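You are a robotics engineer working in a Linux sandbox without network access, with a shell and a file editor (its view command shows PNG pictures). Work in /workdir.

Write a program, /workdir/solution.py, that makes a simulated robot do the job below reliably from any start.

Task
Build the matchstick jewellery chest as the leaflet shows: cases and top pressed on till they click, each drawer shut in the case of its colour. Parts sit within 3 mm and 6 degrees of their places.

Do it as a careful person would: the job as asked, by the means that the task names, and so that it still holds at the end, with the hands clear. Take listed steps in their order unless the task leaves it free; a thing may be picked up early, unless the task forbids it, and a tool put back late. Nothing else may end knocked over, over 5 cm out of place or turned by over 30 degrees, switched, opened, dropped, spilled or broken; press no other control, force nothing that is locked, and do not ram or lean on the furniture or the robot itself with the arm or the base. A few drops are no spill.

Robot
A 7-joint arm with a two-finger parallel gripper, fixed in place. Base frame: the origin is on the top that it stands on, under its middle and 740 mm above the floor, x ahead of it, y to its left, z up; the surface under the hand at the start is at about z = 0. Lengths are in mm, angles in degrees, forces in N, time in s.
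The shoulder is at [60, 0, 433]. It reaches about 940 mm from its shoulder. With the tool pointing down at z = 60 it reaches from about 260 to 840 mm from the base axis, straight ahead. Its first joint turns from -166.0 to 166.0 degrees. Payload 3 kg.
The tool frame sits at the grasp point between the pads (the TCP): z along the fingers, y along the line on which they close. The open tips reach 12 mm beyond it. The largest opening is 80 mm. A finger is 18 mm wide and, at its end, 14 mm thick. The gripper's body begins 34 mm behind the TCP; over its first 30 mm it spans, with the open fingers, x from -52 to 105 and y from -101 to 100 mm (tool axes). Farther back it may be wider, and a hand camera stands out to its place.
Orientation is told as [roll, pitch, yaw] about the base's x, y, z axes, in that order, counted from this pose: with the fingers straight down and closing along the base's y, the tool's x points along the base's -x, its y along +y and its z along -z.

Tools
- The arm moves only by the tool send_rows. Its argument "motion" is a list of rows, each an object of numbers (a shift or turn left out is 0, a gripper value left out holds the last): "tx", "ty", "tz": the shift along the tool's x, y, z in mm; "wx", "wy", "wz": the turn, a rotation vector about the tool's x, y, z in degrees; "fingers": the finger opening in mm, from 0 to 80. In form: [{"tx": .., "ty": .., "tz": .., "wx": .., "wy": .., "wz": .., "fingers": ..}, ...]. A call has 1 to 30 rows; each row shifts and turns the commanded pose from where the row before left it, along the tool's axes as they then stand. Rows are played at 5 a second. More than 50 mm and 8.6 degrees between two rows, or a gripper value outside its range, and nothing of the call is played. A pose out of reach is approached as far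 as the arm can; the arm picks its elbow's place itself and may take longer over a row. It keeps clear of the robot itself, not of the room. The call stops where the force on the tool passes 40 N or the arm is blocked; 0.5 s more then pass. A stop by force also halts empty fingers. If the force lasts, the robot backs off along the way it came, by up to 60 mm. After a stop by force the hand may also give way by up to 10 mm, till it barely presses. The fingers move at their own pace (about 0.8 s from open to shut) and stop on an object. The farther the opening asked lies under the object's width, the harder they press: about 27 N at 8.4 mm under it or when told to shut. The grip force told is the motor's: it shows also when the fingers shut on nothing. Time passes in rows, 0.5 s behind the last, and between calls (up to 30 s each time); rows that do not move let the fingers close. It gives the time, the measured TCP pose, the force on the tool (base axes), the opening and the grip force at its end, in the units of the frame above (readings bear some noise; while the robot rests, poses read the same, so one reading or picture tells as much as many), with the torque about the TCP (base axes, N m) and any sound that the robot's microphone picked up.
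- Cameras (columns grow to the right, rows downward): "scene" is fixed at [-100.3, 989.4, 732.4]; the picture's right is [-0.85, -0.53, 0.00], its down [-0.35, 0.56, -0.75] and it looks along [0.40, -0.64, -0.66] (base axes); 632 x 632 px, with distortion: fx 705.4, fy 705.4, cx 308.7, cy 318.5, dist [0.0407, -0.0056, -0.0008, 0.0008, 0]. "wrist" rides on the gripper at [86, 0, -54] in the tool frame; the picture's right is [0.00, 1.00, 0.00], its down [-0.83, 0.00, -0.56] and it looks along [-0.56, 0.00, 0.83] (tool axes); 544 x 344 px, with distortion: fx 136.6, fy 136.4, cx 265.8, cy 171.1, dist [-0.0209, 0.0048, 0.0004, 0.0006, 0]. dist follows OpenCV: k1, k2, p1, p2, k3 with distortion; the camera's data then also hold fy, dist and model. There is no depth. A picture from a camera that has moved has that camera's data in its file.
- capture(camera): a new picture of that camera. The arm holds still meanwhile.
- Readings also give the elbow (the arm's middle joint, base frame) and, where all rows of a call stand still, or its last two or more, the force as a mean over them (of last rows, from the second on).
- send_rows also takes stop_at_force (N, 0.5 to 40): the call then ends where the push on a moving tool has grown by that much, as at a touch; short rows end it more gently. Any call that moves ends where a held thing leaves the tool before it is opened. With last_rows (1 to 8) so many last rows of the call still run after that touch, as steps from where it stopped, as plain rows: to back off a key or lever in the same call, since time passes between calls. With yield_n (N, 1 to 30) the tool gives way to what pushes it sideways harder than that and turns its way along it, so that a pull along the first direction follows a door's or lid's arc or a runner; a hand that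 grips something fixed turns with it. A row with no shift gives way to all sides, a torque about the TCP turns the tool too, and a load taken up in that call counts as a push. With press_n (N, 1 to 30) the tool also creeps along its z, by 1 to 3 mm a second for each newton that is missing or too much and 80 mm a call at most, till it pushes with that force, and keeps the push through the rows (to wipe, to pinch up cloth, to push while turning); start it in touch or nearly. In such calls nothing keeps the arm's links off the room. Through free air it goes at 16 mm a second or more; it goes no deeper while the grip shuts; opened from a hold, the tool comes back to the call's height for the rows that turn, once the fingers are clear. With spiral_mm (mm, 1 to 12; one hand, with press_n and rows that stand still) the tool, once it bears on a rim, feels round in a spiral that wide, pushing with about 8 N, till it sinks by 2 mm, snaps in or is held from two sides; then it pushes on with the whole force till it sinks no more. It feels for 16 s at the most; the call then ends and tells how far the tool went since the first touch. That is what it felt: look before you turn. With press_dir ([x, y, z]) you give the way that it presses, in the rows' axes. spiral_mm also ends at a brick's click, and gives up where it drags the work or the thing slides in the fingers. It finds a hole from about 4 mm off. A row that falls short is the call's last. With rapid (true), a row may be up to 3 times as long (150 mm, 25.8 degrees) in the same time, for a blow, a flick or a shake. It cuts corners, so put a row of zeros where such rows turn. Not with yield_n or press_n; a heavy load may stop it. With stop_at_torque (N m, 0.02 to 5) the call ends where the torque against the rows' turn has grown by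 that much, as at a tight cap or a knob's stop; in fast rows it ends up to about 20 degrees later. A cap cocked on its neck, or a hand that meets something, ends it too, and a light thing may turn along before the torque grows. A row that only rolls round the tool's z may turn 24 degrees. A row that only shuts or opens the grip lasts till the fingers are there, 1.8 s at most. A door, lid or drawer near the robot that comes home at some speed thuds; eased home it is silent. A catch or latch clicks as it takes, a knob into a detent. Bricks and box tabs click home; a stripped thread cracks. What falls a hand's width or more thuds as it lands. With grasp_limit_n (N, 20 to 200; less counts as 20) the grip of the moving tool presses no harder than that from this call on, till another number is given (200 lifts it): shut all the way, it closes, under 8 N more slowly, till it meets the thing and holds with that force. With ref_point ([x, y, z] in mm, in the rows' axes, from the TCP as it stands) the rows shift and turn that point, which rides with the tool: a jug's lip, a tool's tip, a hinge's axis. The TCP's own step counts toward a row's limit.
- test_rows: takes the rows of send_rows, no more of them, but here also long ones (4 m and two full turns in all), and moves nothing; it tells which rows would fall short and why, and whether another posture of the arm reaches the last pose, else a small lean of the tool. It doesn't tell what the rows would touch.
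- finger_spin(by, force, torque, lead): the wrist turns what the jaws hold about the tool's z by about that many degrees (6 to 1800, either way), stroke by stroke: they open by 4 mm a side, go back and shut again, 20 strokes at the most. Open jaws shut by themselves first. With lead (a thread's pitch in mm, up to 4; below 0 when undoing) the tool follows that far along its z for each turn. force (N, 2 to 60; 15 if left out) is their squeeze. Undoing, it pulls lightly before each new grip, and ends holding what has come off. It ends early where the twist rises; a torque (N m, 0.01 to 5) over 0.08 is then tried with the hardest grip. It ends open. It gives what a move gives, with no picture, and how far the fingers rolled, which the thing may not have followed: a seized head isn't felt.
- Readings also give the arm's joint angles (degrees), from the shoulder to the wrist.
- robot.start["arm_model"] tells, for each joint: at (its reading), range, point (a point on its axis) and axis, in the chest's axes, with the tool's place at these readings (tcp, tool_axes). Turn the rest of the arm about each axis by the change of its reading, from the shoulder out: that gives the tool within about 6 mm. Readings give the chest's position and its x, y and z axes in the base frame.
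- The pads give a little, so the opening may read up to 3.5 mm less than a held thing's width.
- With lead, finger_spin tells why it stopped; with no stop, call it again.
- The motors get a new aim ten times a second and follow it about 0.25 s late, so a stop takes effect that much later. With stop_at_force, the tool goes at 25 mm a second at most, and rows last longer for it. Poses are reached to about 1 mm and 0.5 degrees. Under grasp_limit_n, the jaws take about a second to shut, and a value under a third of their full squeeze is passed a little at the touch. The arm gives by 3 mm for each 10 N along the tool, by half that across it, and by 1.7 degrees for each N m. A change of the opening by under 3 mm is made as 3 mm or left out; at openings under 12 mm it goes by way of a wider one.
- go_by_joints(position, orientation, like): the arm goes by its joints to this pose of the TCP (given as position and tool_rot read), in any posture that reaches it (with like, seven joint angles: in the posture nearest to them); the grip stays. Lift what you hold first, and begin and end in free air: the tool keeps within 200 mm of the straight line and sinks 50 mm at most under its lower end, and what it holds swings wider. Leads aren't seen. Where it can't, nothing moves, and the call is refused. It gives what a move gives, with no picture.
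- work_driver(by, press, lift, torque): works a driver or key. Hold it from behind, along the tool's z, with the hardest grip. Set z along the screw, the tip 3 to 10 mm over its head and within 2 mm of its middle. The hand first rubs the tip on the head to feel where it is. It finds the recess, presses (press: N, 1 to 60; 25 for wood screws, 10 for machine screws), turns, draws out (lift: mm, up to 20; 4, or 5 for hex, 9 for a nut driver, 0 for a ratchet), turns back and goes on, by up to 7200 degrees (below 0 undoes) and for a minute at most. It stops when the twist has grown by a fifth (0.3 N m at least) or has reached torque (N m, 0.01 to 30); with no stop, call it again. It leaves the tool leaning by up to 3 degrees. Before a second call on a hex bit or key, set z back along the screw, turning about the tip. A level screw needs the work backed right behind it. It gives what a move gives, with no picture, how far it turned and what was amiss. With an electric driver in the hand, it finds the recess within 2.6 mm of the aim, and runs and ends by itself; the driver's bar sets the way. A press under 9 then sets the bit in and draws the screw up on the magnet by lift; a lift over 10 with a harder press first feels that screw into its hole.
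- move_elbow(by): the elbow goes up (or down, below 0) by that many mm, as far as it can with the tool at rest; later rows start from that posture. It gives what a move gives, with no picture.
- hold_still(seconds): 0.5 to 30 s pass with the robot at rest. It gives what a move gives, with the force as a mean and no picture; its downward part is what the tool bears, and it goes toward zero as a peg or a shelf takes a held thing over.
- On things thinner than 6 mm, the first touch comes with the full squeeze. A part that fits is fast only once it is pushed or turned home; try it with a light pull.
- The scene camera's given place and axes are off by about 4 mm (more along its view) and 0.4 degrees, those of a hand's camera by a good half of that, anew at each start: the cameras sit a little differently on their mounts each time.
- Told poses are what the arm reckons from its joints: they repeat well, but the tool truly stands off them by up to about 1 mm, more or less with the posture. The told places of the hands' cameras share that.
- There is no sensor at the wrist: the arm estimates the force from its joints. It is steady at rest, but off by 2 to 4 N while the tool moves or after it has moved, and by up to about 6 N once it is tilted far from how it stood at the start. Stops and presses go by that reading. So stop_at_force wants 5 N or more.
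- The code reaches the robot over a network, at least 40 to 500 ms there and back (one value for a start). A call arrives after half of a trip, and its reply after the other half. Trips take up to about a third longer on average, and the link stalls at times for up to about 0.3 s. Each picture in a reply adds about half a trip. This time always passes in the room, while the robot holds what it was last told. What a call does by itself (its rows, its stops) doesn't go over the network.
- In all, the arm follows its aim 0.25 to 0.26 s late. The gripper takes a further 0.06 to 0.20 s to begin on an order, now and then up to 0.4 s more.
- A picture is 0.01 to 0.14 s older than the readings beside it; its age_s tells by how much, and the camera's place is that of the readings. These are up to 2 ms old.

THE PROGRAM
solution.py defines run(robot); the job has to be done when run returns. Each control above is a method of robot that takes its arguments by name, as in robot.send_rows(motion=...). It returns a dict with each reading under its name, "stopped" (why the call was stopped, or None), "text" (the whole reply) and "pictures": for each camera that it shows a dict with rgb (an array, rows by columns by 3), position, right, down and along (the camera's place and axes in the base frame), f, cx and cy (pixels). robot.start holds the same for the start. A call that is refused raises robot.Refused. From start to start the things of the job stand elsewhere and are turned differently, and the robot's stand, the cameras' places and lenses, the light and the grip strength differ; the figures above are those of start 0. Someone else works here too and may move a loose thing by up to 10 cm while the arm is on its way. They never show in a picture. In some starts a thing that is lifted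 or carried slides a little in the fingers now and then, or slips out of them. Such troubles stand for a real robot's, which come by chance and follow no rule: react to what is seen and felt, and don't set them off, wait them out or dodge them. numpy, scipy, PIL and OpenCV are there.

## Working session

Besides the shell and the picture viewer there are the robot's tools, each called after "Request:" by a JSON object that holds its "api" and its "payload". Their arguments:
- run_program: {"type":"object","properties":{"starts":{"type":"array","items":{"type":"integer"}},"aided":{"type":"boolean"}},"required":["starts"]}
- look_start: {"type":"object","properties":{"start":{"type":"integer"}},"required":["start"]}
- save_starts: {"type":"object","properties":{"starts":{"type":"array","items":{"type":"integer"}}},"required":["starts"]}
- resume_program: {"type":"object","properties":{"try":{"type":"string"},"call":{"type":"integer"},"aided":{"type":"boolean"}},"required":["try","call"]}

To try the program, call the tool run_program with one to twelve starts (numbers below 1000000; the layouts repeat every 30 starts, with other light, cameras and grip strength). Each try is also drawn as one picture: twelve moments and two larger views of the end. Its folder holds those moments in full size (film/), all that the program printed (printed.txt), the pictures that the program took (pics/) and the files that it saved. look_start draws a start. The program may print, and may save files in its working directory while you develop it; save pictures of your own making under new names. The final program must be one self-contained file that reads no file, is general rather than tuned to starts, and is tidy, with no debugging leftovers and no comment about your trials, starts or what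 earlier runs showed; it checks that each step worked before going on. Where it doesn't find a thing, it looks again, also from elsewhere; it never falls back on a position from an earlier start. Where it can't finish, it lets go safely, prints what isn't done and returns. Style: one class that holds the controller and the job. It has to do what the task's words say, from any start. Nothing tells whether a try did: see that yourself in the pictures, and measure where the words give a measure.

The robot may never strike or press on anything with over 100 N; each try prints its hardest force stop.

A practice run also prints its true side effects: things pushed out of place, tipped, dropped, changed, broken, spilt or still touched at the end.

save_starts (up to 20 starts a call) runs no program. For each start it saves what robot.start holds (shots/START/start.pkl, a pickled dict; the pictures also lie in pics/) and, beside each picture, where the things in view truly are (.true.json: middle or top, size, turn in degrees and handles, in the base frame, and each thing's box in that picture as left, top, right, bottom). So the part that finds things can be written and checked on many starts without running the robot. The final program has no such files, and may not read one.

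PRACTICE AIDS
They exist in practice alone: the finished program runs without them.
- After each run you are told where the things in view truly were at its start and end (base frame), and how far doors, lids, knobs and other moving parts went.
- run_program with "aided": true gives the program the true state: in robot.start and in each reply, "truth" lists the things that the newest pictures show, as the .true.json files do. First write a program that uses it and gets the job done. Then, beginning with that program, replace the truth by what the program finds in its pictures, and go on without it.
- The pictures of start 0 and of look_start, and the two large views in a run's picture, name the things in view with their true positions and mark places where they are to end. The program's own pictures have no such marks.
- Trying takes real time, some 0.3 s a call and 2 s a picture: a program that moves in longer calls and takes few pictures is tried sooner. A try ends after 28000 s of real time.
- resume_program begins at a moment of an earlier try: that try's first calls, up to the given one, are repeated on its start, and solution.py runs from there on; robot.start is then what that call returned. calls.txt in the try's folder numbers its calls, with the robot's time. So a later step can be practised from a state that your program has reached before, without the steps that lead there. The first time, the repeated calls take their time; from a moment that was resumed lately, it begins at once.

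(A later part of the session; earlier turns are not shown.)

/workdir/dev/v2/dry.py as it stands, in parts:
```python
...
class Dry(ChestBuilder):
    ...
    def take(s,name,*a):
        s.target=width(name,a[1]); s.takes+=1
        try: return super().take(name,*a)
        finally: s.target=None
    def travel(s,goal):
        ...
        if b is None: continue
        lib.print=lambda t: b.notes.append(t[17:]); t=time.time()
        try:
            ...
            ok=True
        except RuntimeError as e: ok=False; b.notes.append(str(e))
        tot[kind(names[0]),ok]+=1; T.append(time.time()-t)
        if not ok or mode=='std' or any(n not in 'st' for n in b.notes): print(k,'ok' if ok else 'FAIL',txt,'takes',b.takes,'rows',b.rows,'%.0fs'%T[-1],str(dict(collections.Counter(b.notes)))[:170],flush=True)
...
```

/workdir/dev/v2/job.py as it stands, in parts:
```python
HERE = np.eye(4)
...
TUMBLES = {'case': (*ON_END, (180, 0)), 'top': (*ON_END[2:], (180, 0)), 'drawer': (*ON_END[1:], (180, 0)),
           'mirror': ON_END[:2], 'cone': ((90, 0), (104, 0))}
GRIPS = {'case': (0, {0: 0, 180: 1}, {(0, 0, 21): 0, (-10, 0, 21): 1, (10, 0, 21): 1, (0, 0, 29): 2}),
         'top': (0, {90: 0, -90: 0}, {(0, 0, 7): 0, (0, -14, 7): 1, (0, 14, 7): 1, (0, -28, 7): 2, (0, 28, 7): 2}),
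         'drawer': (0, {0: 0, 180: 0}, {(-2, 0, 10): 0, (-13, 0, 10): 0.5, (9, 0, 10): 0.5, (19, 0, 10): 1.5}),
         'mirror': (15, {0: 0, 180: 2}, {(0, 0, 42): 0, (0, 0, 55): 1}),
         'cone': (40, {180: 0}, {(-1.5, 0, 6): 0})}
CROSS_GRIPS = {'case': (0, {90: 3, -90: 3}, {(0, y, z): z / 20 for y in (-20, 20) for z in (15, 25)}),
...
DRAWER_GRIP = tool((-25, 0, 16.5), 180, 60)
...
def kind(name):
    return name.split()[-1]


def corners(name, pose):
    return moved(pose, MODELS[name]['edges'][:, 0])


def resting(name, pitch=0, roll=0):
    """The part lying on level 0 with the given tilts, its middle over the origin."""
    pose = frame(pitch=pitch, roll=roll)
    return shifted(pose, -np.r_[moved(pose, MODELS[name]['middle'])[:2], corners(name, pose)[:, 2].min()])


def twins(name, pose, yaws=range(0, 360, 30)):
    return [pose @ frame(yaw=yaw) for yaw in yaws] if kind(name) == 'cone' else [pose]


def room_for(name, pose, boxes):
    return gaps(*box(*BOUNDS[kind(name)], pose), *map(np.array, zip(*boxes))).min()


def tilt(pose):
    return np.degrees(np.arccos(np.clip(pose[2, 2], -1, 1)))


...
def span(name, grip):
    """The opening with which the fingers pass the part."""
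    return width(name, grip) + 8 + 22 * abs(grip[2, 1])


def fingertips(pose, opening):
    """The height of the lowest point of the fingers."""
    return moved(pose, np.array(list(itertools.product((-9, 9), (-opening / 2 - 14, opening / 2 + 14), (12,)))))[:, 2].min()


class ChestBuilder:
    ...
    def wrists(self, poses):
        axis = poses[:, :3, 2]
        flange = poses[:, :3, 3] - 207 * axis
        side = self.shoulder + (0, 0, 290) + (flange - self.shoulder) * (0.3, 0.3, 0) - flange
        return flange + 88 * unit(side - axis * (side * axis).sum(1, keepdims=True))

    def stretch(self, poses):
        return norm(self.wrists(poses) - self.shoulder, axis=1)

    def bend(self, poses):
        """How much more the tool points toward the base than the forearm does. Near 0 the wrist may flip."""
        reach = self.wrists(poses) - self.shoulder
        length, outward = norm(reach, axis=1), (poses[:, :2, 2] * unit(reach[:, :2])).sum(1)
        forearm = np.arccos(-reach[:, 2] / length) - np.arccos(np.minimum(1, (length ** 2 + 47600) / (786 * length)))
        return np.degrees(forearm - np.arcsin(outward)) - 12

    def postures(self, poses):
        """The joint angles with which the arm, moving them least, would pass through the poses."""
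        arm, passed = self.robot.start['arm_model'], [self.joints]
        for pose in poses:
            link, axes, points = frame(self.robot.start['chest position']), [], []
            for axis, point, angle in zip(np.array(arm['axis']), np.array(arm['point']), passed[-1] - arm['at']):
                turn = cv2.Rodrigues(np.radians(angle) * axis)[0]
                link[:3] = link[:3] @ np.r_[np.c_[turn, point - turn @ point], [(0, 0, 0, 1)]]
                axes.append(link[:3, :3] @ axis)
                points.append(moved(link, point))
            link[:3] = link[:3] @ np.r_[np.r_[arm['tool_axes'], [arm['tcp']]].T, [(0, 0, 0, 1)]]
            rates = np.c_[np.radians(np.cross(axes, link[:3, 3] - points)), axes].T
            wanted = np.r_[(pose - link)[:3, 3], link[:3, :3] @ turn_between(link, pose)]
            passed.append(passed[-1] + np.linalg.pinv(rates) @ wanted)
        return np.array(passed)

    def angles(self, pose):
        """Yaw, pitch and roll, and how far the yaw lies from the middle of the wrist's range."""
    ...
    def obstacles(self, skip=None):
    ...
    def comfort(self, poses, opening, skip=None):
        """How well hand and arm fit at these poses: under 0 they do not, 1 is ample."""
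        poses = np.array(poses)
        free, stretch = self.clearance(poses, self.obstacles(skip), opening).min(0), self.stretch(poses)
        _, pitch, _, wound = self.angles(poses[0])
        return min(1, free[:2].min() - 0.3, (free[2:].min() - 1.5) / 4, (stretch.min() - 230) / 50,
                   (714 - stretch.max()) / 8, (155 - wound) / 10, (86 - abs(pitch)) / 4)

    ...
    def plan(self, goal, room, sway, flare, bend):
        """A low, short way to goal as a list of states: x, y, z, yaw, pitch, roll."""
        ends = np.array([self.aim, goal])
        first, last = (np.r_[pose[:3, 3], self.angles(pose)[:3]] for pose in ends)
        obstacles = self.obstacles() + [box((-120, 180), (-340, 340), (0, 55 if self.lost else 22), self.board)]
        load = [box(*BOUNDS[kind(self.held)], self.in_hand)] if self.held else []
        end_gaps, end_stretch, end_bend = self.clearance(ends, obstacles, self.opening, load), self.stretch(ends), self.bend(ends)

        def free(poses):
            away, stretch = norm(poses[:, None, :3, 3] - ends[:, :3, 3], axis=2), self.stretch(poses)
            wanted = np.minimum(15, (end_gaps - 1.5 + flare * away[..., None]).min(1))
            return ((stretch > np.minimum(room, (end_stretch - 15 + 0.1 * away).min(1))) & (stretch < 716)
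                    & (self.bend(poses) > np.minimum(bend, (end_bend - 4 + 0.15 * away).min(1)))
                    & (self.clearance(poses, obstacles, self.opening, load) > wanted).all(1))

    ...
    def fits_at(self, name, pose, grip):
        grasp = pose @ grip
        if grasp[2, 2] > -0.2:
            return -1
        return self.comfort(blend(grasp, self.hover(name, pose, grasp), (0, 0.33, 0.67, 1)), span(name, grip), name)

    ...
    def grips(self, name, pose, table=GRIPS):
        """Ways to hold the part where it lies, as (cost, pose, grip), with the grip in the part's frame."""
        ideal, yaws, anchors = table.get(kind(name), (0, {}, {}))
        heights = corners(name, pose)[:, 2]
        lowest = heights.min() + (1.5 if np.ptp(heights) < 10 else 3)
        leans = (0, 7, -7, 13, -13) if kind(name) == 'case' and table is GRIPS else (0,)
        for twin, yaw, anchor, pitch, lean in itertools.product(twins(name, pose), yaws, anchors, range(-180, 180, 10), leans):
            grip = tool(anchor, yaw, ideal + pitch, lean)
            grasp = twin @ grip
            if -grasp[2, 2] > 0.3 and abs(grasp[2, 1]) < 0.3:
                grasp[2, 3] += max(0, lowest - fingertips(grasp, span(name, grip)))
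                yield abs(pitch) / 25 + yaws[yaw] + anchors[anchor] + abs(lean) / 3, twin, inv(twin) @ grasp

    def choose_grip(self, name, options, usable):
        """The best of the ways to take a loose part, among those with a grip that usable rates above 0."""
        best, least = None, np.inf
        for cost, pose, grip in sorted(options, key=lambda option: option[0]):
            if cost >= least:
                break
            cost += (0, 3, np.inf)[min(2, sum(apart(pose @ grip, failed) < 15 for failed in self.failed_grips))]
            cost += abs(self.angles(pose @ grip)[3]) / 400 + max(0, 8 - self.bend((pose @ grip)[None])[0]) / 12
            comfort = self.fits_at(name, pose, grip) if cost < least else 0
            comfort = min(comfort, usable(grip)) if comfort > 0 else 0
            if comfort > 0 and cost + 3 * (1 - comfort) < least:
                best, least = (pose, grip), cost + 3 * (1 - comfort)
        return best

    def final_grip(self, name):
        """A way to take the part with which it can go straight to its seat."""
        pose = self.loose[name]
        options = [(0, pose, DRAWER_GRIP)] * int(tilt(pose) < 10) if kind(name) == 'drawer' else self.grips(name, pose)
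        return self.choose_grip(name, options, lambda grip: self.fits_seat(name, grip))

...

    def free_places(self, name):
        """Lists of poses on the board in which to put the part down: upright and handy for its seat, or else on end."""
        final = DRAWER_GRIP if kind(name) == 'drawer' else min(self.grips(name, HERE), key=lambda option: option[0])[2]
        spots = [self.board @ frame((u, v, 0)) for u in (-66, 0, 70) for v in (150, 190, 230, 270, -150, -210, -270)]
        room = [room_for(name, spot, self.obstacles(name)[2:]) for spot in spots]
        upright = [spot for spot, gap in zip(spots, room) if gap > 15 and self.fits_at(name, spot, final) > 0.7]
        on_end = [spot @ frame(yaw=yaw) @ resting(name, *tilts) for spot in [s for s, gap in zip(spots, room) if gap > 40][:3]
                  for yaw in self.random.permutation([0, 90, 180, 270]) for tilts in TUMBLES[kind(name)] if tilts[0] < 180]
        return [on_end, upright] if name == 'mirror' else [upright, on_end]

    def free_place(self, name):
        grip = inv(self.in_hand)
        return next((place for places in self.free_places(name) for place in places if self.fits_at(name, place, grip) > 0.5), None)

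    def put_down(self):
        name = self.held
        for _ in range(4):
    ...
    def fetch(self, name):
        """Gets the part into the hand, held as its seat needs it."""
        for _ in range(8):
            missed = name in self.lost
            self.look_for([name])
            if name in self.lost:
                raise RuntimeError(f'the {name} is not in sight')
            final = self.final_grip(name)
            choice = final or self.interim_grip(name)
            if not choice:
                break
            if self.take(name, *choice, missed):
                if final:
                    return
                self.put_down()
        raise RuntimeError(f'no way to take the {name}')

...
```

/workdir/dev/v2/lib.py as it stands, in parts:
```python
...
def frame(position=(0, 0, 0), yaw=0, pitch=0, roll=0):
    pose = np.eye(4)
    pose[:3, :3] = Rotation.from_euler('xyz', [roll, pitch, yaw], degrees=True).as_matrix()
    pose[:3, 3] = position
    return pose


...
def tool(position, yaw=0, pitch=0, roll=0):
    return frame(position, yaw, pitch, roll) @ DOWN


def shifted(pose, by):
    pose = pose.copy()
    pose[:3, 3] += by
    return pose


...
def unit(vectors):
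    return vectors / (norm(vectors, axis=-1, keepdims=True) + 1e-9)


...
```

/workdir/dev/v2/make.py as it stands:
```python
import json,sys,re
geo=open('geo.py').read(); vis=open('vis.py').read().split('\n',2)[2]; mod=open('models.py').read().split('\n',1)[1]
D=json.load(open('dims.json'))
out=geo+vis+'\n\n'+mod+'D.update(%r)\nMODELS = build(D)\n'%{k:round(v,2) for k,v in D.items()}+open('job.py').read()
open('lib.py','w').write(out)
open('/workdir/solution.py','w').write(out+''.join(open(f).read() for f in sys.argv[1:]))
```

```bash
cd /workdir/dev/v2; export OMP_NUM_THREADS=1; python - <<'E'
s=open('job.py').read()
def rep(a,b,n=1):
    global s
    assert s.count(a)==n,(s.count(a),a); s=s.replace(a,b)
def between(a,b,new):
    global s
    i=s.index(a); j=s.index(b,i); s=s[:i]+new+s[j:]
rep("'cone': (40, {180: 0}, {(-1.5, 0, 6): 0})}","'cone': (40, {180: 0, 0: 0}, {(-1.5, 0, 6): 0})}")
between("        heights = corners(name, pose)[:, 2]\n        lowest","    def choose_grip",'''        level = corners(name, pose)[:, 2].min() + (3 if tilt(pose) < 45 else 1.5)
        leans = (0, 7, -7, 13, -13) if kind(name) == 'case' and table is GRIPS else (0,)
        for twin, yaw, anchor, pitch, lean in itertools.product(twins(name, pose), yaws, anchors, range(-180, 180, 10), leans):
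            grip = tool(anchor, yaw, ideal + pitch, lean)
            if (twin @ grip)[2, 2] < -0.3 and abs((twin @ grip)[2, 1]) < 0.3:
                grip[2, 3] += max(0, 3 - fingertips(grip, span(name, grip))) * (grip[2, 2] < 0.1)
                grasp = shifted(twin @ grip, (0, 0, max(0, level - fingertips(twin @ grip, span(name, grip)))))
                yield abs(pitch) / 25 + yaws[yaw] + anchors[anchor] + abs(lean) / 3, twin, inv(twin) @ grasp

''')
between("        on_end = [spot","    def free_place(",'''        turned = [spot @ frame(yaw=yaw) for spot in [spot for spot, gap in zip(spots, room) if gap > 40][:3]
                  for yaw in self.random.permutation([0, 90, 180, 270])]
        on_end = [spot @ resting(name, *tilts) for spot in turned for tilts in TUMBLES[kind(name)] if tilts[0] < 180]
        return [on_end, upright] if name == 'mirror' else [upright, turned, on_end]

''')
rep("'cone': ((90, 0), (104, 0))}","'cone': ((104, 0), (90, 0))}")
open('job.py','w').write(s)
s=open('dry.py').read()
rep("s.takes+=1\n","s.takes+=1\n        if s.takes>(25 if len(s.world_names)>1 else 7): raise OSError('loop')\n")
rep("except RuntimeError as e","except (RuntimeError,OSError) as e")
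rep("lib.print=lambda","b.world_names=names; lib.print=lambda")
rep("T.append(time.time()-t)","T.append(time.time()-t); tot['takes',b.takes]+=1")
open('dry.py','w').write(s)
E
python make.py spy.py; (timeout 560 python dry.py tumbled 60 cone > /tmp/d1.txt &  timeout 560 python dry.py tumbled 50 drawer,case,top,mirror > /tmp/d2.txt; wait); cat /tmp/d1.txt /tmp/d2.txt | cut -c1-150
```

```text
0 ok A right cone at [  68. -247.] yaw 195 tilt (104, 0) room 106 takes 6 rows 326 18s {'t': 24, 'noway[  69. -247.   43.][ 15. -34.]': 2}
1 FAIL A left cone at [ 34. -80.] yaw 198 tilt (104, 0) room 2 takes 0 rows 40 2s {'no way to take the left cone.': 5, 'the left cone could not be fit
2 ok A right cone at [  23. -201.] yaw 216 tilt (104, 0) room 119 takes 7 rows 389 22s {'t': 23, 'noway[  23. -200.   43.][ 36. -34.]': 2}
3 FAIL B right cone at [ 51. -98.] yaw 34 tilt (104, 0) room 16 takes 0 rows 40 2s {'no way to take the right cone.': 5, 'the right cone could not be 
4 ok C right cone at [ 145. -126.] yaw 219 tilt (90, 0) room 43 takes 2 rows 186 26s {'t': 11, 'awk[-154.   22.]': 2, 'noway[-19. -27. 198.][180.  60.
10 ok A right cone at [  77. -267.] yaw 271 tilt (90, 0) room 111 takes 2 rows 186 3s {'LIMIT [133.  -8. -78. 155. -28.  30. -56.]': 1, 'limit.': 1}
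15 ok D right cone at [  48. -291.] yaw 206 tilt (90, 0) room 113 takes 2 rows 124 18s {'t': 2, 'LIMIT [  14.   15.   19.  150. -103.   12.  119.]': 1
22 FAIL C right cone at [-31. -89.] yaw 165 tilt (104, 0) room 12 takes 0 rows 40 2s {'no way to take the right cone.': 5, 'the right cone could not b
23 ok D left cone at [  86. -265.] yaw 235 tilt (90, 0) room 45 takes 2 rows 105 10s {'t': 11, 'noway[  86. -265.   41.][ 55. -30.]': 1}
24 FAIL D left cone at [   4. -110.] yaw 203 tilt (104, 0) room 31 takes 0 rows 40 2s {'no way to take the left cone.': 5, 'the left cone could not be
26 FAIL F right cone at [84. -1.] yaw 293 tilt (104, 0) room 12 takes 0 rows 40 2s {'no way to take the right cone.': 5, 'the right cone could not be 
30 ok B left cone at [  16. -117.] yaw 282 tilt (104, 0) room 33 takes 2 rows 174 4s {'awk[-53. -33.]': 1}
32 ok D right cone at [  78. -145.] yaw 247 tilt (104, 0) room 61 takes 2 rows 204 11s {'t': 10, 'awk[157.  30.]': 1}
33 ok D right cone at [ 105. -171.] yaw 212 tilt (104, 0) room 76 takes 3 rows 194 8s {'t': 8, 'LIMIT [  20.   14.   17.  148. -106.   10.  119.]': 1,
36 ok A left cone at [  43. -110.] yaw 246 tilt (104, 0) room 26 takes 2 rows 189 9s {'t': 4, 'awk[157.  27.]': 1}
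38 FAIL A left cone at [77. 23.] yaw 241 tilt (104, 0) room 3 takes 0 rows 40 2s {'no way to take the left cone.': 5, 'the left cone could not be fitt
44 ok F right cone at [ 101. -307.] yaw 244 tilt (90, 0) room 81 takes 2 rows 115 9s {'t': 11, 'noway[ 101. -307.   41.][-26. -30.]': 1}
48 ok B left cone at [ 91. -86.] yaw 235 tilt (104, 0) room 32 takes 5 rows 435 13s {'t': 1, 'awk[-164.   38.]': 1}
50 FAIL D right cone at [ 145. -317.] yaw 85 tilt (90, 0) room 50 takes 8 rows 433 10s {'loop': 1}
57 FAIL B left cone at [135. -57.] yaw 142 tilt (90, 0) room 8 takes 0 rows 40 2s {'no way to take the left cone.': 5, 'the left cone could not be fit
58 ok C right cone at [  60. -199.] yaw 152 tilt (90, 0) room 118 takes 1 rows 107 3s {'awk[ 57. -30.]': 1}
59 FAIL D right cone at [ 18. -98.] yaw 37 tilt (90, 0) room 16 takes 8 rows 425 16s {'awk[-152.   26.]': 1, 'loop': 1}
[(('cone', False), 9), (('cone', True), 51), (('takes', 0), 7), (('takes', 1), 18), (('takes', 2), 15), (('takes', 3), 8), (('takes', 4), 2), (('takes
12 ok B green drawer at [-40. -93.] yaw 323 tilt (0, 90) room 4 takes 4 rows 299 12s {'t': 10, 'noway[ -40. -103.   70.][ 53. -30.]': 1, 'awk[-164.   
16 ok E red drawer at [  69. -216.] yaw 126 tilt (0, -90) room 17 takes 2 rows 230 7s {'awk[-164.   72.]': 1}
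25 ok E red drawer at [  96. -168.] yaw 11 tilt (-90, 0) room 9 takes 2 rows 244 10s {'t': 8, 'awk[164.  13.]': 1}
26 FAIL F yellow drawer at [ 22. -93.] yaw 200 tilt (-90, 0) room 4 takes 0 rows 40 2s {'no way to take the yellow drawer.': 5, 'the yellow drawer cou
28 ok A green drawer at [ -57. -152.] yaw 18 tilt (180, 0) room 25 takes 3 rows 328 8s {'awk[-136.   20.]': 1, 't': 2, 'LIMIT [109.  10. -40. 133. -72
30 ok B green case at [ 27. 201.] yaw 144 tilt (0, -90) room 20 takes 2 rows 251 3s {'awk[-111.   10.]': 1}
32 ok D yellow drawer at [ 121. -120.] yaw 299 tilt (180, 0) room 46 takes 3 rows 358 14s {'t': 10, 'awk[164.  17.]': 1}
[(('case', True), 16), (('drawer', False), 1), (('drawer', True), 25), (('mirror', True), 5), (('takes', 0), 1), (('takes', 1), 13), (('takes', 2), 18
```

```bash
cd /workdir/dev/v2; export OMP_NUM_THREADS=1; python - <<'E'
s=open('job.py').read()
def rep(a,b,n=1):
    global s
    assert s.count(a)==n,(s.count(a),a); s=s.replace(a,b)
def between(a,b,new):
    global s
    i=s.index(a); j=s.index(b,i); s=s[:i]+new+s[j:]
between("    def bend(self","    def postures",'''    def bend(self, poses):
        """How much more the tool points toward the base than the forearm does, and how far it points aside."""
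        reach = self.wrists(poses) - self.shoulder
        length, way = norm(reach, axis=1), (poses[:, :2, 2] @ (1, 1j)) * np.conj(unit(reach[:, :2]) @ (1, 1j))
        forearm = np.arccos(-reach[:, 2] / length) - np.arccos(np.minimum(1, (length ** 2 + 47600) / (786 * length)))
        return np.degrees(forearm - np.arcsin(way.real)) - 12, np.degrees(np.abs(np.arcsin(way.imag)))

''')
rep("self.stretch(ends), self.bend(ends)","self.stretch(ends), self.bend(ends)[0]")
rep("(self.bend(poses) >","(self.bend(poses)[0] >")
rep("self.bend((pose @ grip)[None])[0]) / 12","self.bend((pose @ grip)[None])[0][0]) / 12")
rep('''        _, pitch, _, wound = self.angles(poses[0])
''','''        (_, pitch, _, wound), (inward, aside) = self.angles(poses[0]), self.bend(poses)
''')
rep("(86 - abs(pitch)) / 4)","(86 - abs(pitch)) / 4, (20 + inward + aside / 4).min() / 8)")
open('job.py','w').write(s)
E
python make.py spy.py; (timeout 560 python dry.py tumbled 60 cone > /tmp/d1.txt &  timeout 560 python dry.py std 6 > /tmp/d2.txt; python dry.py moved 100 >> /tmp/d2.txt; wait); cat /tmp/d1.txt /tmp/d2.txt | cut -c1-150
```

```text
0 FAIL A right cone at [  68. -247.] yaw 195 tilt (104, 0) room 106 takes 8 rows 378 6s {'loop': 1}
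1 FAIL A left cone at [ 34. -80.] yaw 198 tilt (104, 0) room 2 takes 0 rows 40 2s {'no way to take the left cone.': 5, 'the left cone could not be fit
3 FAIL B right cone at [ 51. -98.] yaw 34 tilt (104, 0) room 16 takes 0 rows 40 2s {'no way to take the right cone.': 5, 'the right cone could not be 
10 ok A right cone at [  77. -267.] yaw 271 tilt (90, 0) room 111 takes 2 rows 186 3s {'LIMIT [133.  -8. -78. 155. -28.  30. -56.]': 1, 'limit.': 1}
22 FAIL C right cone at [-31. -89.] yaw 165 tilt (104, 0) room 12 takes 0 rows 40 2s {'no way to take the right cone.': 5, 'the right cone could not b
24 FAIL D left cone at [   4. -110.] yaw 203 tilt (104, 0) room 31 takes 0 rows 40 2s {'no way to take the left cone.': 5, 'the left cone could not be
26 FAIL F right cone at [84. -1.] yaw 293 tilt (104, 0) room 12 takes 0 rows 40 2s {'no way to take the right cone.': 5, 'the right cone could not be 
30 ok B left cone at [  16. -117.] yaw 282 tilt (104, 0) room 33 takes 2 rows 174 5s {'awk[-53. -33.]': 1}
32 FAIL D right cone at [  78. -145.] yaw 247 tilt (104, 0) room 61 takes 8 rows 403 6s {'loop': 1}
33 FAIL D right cone at [ 105. -171.] yaw 212 tilt (104, 0) room 76 takes 8 rows 396 6s {'loop': 1}
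36 FAIL A left cone at [  43. -110.] yaw 246 tilt (104, 0) room 26 takes 0 rows 40 2s {'no way to take the left cone.': 5, 'the left cone could not be
38 FAIL A left cone at [77. 23.] yaw 241 tilt (104, 0) room 3 takes 0 rows 40 2s {'no way to take the left cone.': 5, 'the left cone could not be fitt
48 FAIL B left cone at [ 91. -86.] yaw 235 tilt (104, 0) room 32 takes 0 rows 40 2s {'no way to take the left cone.': 5, 'the left cone could not be f
50 FAIL D right cone at [ 145. -317.] yaw 85 tilt (90, 0) room 50 takes 8 rows 433 10s {'loop': 1}
57 FAIL B left cone at [135. -57.] yaw 142 tilt (90, 0) room 8 takes 0 rows 40 2s {'no way to take the left cone.': 5, 'the left cone could not be fit
58 ok C right cone at [  60. -199.] yaw 152 tilt (90, 0) room 118 takes 1 rows 107 2s {'awk[ 57. -30.]': 1}
59 FAIL D right cone at [ 18. -98.] yaw 37 tilt (90, 0) room 16 takes 0 rows 40 2s {'no way to take the right cone.': 5, 'the right cone could not be 
[(('cone', False), 14), (('cone', True), 46), (('takes', 0), 10), (('takes', 1), 17), (('takes', 2), 9), (('takes', 3), 10), (('takes', 4), 4), (('tak
0 ok A takes 16 rows 1556 26s {}
1 ok B takes 15 rows 1407 17s {}
2 ok C takes 16 rows 1591 18s {}
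3 ok D takes 16 rows 1552 18s {}
4 ok E takes 15 rows 1412 16s {}
5 ok F takes 15 rows 1448 17s {}
[(('case', True), 6), (('takes', 15), 3), (('takes', 16), 3)] time med 17.5 max 25.8
36 FAIL A top at [151. -87.] yaw -3 tilt (0, 0) room 10 takes 0 rows 40 4s {'no way to take the top.': 5, 'the top could not be fitted': 1}
40 ok C green drawer at [-99. -81.] yaw 4 tilt (0, 0) room 11 takes 2 rows 193 16s {'t': 1, 'noway[-79. 150.  41.][180. -10.]': 1, 'no room to put the
[(('case', True), 25), (('cone', True), 23), (('drawer', True), 38), (('mirror', True), 9), (('takes', 0), 1), (('takes', 1), 59), (('takes', 2), 40),
```

```bash
cd /workdir/dev/v2; export OMP_NUM_THREADS=1; python - <<'E'
s=open('job.py').read()
def rep(a,b,n=1):
    global s
    assert s.count(a)==n,(s.count(a),a); s=s.replace(a,b)
def between(a,b,new):
    global s
    i=s.index(a); j=s.index(b,i); s=s[:i]+new+s[j:]
rep('''    def final_grip(self, name):
        """A way to take the part with which it can go straight to its seat."""
        pose = self.loose[name]
''','''    def final_grip(self, name, pose):
        """A way to take the part with which it can go straight to its seat."""
''')
rep("final = self.final_grip(name)","final = self.final_grip(name, self.loose[name])")
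between("    def free_places(","    def free_place(",'''    def free_places(self, name):
        """Lists of poses on the board in which to put the part down, those that help most toward its seat first."""
        final = DRAWER_GRIP if kind(name) == 'drawer' else min(self.grips(name, HERE), key=lambda option: option[0])[2]
        spots = [self.board @ frame((u, v, 0)) for u in (-66, 0, 70) for v in (150, 190, 230, 270, -150, -210, -270)]
        room = [room_for(name, spot, self.obstacles(name)[2:]) for spot in spots]
        upright = [spot for spot, gap in zip(spots, room) if gap > 15 and self.fits_at(name, spot, final) > 0.7]
        roomy = [spot for spot, gap in zip(spots, room) if gap > 40]
        turned = [spot @ frame(yaw=yaw) for spot in roomy[:2] + roomy[4:5] for yaw in self.random.permutation(range(0, 360, 90))]
        on_end = [spot @ resting(name, *tilts) for spot in turned for tilts in TUMBLES[kind(name)] if tilts[0] < 180]
        if name != 'mirror':
            yield from (upright, turned)
        if kind(name) in ('mirror', 'cone'):
            yield [place for place in on_end if self.final_grip(name, place)]
        yield from (on_end, upright)

''')
rep("'cone': ((104, 0), (90, 0))}","'cone': ((104, 0),)}")
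open('job.py','w').write(s)
E
python make.py spy.py; (timeout 560 python dry.py tumbled 60 cone > /tmp/d1.txt &  timeout 560 python dry.py tumbled 60 mirror > /tmp/d2.txt; wait); cat /tmp/d1.txt /tmp/d2.txt | cut -c1-130; grep -h "cone" /workdir/runs/0*/log.txt | grep -E "FOUND|found" | grep -E "t(9|10)[0-9]" | head
```

```text
1 FAIL A left cone at [ 34. -80.] yaw 198 tilt (104, 0) room 2 takes 0 rows 40 10s {'no way to take the left cone.': 5, 'the left 
3 FAIL B right cone at [ 51. -98.] yaw 34 tilt (104, 0) room 16 takes 0 rows 40 9s {'no way to take the right cone.': 5, 'the righ
15 FAIL D right cone at [  48. -291.] yaw 206 tilt (104, 0) room 112 takes 8 rows 403 31s {'loop': 1}
22 FAIL C right cone at [-31. -89.] yaw 165 tilt (104, 0) room 12 takes 0 rows 40 12s {'no way to take the right cone.': 5, 'the r
24 FAIL D left cone at [   4. -110.] yaw 203 tilt (104, 0) room 31 takes 0 rows 40 11s {'no way to take the left cone.': 5, 'the l
26 FAIL F right cone at [84. -1.] yaw 293 tilt (104, 0) room 12 takes 0 rows 40 12s {'no way to take the right cone.': 5, 'the rig
30 ok B left cone at [  16. -117.] yaw 282 tilt (104, 0) room 33 takes 2 rows 174 5s {'awk[-53. -33.]': 1}
32 FAIL D right cone at [  78. -145.] yaw 247 tilt (104, 0) room 61 takes 8 rows 403 29s {'loop': 1}
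33 FAIL D right cone at [ 105. -171.] yaw 212 tilt (104, 0) room 76 takes 8 rows 396 30s {'loop': 1}
36 FAIL A left cone at [  43. -110.] yaw 246 tilt (104, 0) room 26 takes 0 rows 40 12s {'no way to take the left cone.': 5, 'the l
38 FAIL A left cone at [ 71. -63.] yaw 265 tilt (104, 0) room 5 takes 0 rows 40 13s {'no way to take the left cone.': 5, 'the left
46 ok A right cone at [ 108. -205.] yaw 263 tilt (104, 0) room 83 takes 2 rows 189 5s {'awk[-54. -33.]': 1}
48 FAIL B left cone at [ 91. -86.] yaw 235 tilt (104, 0) room 32 takes 0 rows 40 8s {'no way to take the left cone.': 5, 'the left
50 FAIL D right cone at [ 145. -317.] yaw 85 tilt (104, 0) room 47 takes 8 rows 422 25s {'t': 1, 'loop': 1}
0 FAIL A mirror at [105.   2.] yaw 309 tilt (-90, 0) room 5 takes 0 rows 40 6s {'no way to take the mirror.': 5, 'the mirror could
7 FAIL E mirror at [102. -12.] yaw 81 tilt (90, 0) room 13 takes 0 rows 40 5s {'no way to take the mirror.': 5, 'the mirror could 
10 FAIL A mirror at [103. -35.] yaw 54 tilt (-90, 0) room 4 takes 0 rows 40 6s {'no way to take the mirror.': 5, 'the mirror could
12 ok B mirror at [121.  22.] yaw 38 tilt (-90, 0) room 20 takes 2 rows 180 18s {'t': 9, 'noway[ 31.   0. 213.][  0. -85.]': 1, 'n
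15 FAIL D mirror at [134. -64.] yaw 16 tilt (90, 0) room 35 takes 1 rows 73 1s {'LIMIT [164.  52. -76. 147. -29.  27. 119.]': 1, '
16 FAIL E mirror at [109.  47.] yaw 125 tilt (90, 0) room 10 takes 0 rows 40 5s {'no way to take the mirror.': 5, 'the mirror coul
18 FAIL A mirror at [157.  48.] yaw 242 tilt (-90, 0) room 15 takes 0 rows 40 5s {'no way to take the mirror.': 5, 'the mirror cou
24 FAIL D mirror at [108. -58.] yaw 295 tilt (-90, 0) room 11 takes 0 rows 40 5s {'no way to take the mirror.': 5, 'the mirror cou
31 ok C mirror at [140.  27.] yaw 170 tilt (90, 0) room 32 takes 3 rows 269 16s {'t': 10, 'noway[  8.  -0. 213.][  0. -85.]': 1, '
32 FAIL D mirror at [105.  18.] yaw 270 tilt (-90, 0) room 20 takes 0 rows 40 5s {'no way to take the mirror.': 5, 'the mirror cou
36 FAIL A mirror at [89.  0.] yaw 89 tilt (-90, 0) room 3 takes 0 rows 40 7s {'no way to take the mirror.': 5, 'the mirror could n
41 ok D mirror at [148.  -0.] yaw 298 tilt (90, 0) room 23 takes 3 rows 251 16s {'t': 10, 'noway[  8.   0. 213.][  0. -85.]': 1, '
42 ok D mirror at [144. -14.] yaw 46 tilt (90, 0) room 23 takes 2 rows 144 10s {'t': 12, 'noway[  7.   0. 213.][  0. -75.]': 1, 'n
44 FAIL F mirror at [105. -46.] yaw 244 tilt (90, 0) room 8 takes 0 rows 40 5s {'no way to take the mirror.': 5, 'the mirror could
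50 ok D mirror at [116.  35.] yaw 145 tilt (90, 0) room 15 takes 4 rows 274 27s {'t': 20, 'noway[  8.   0. 213.][  0. -85.]': 2, '
51 FAIL D mirror at [106.   4.] yaw 80 tilt (-90, 0) room 16 takes 0 rows 40 5s {'no way to take the mirror.': 5, 'the mirror coul
[(('mirror', False), 11), (('mirror', True), 49), (('takes', 0), 10), (('takes', 1), 38), (('takes', 2), 9), (('takes', 3), 2), ((
```

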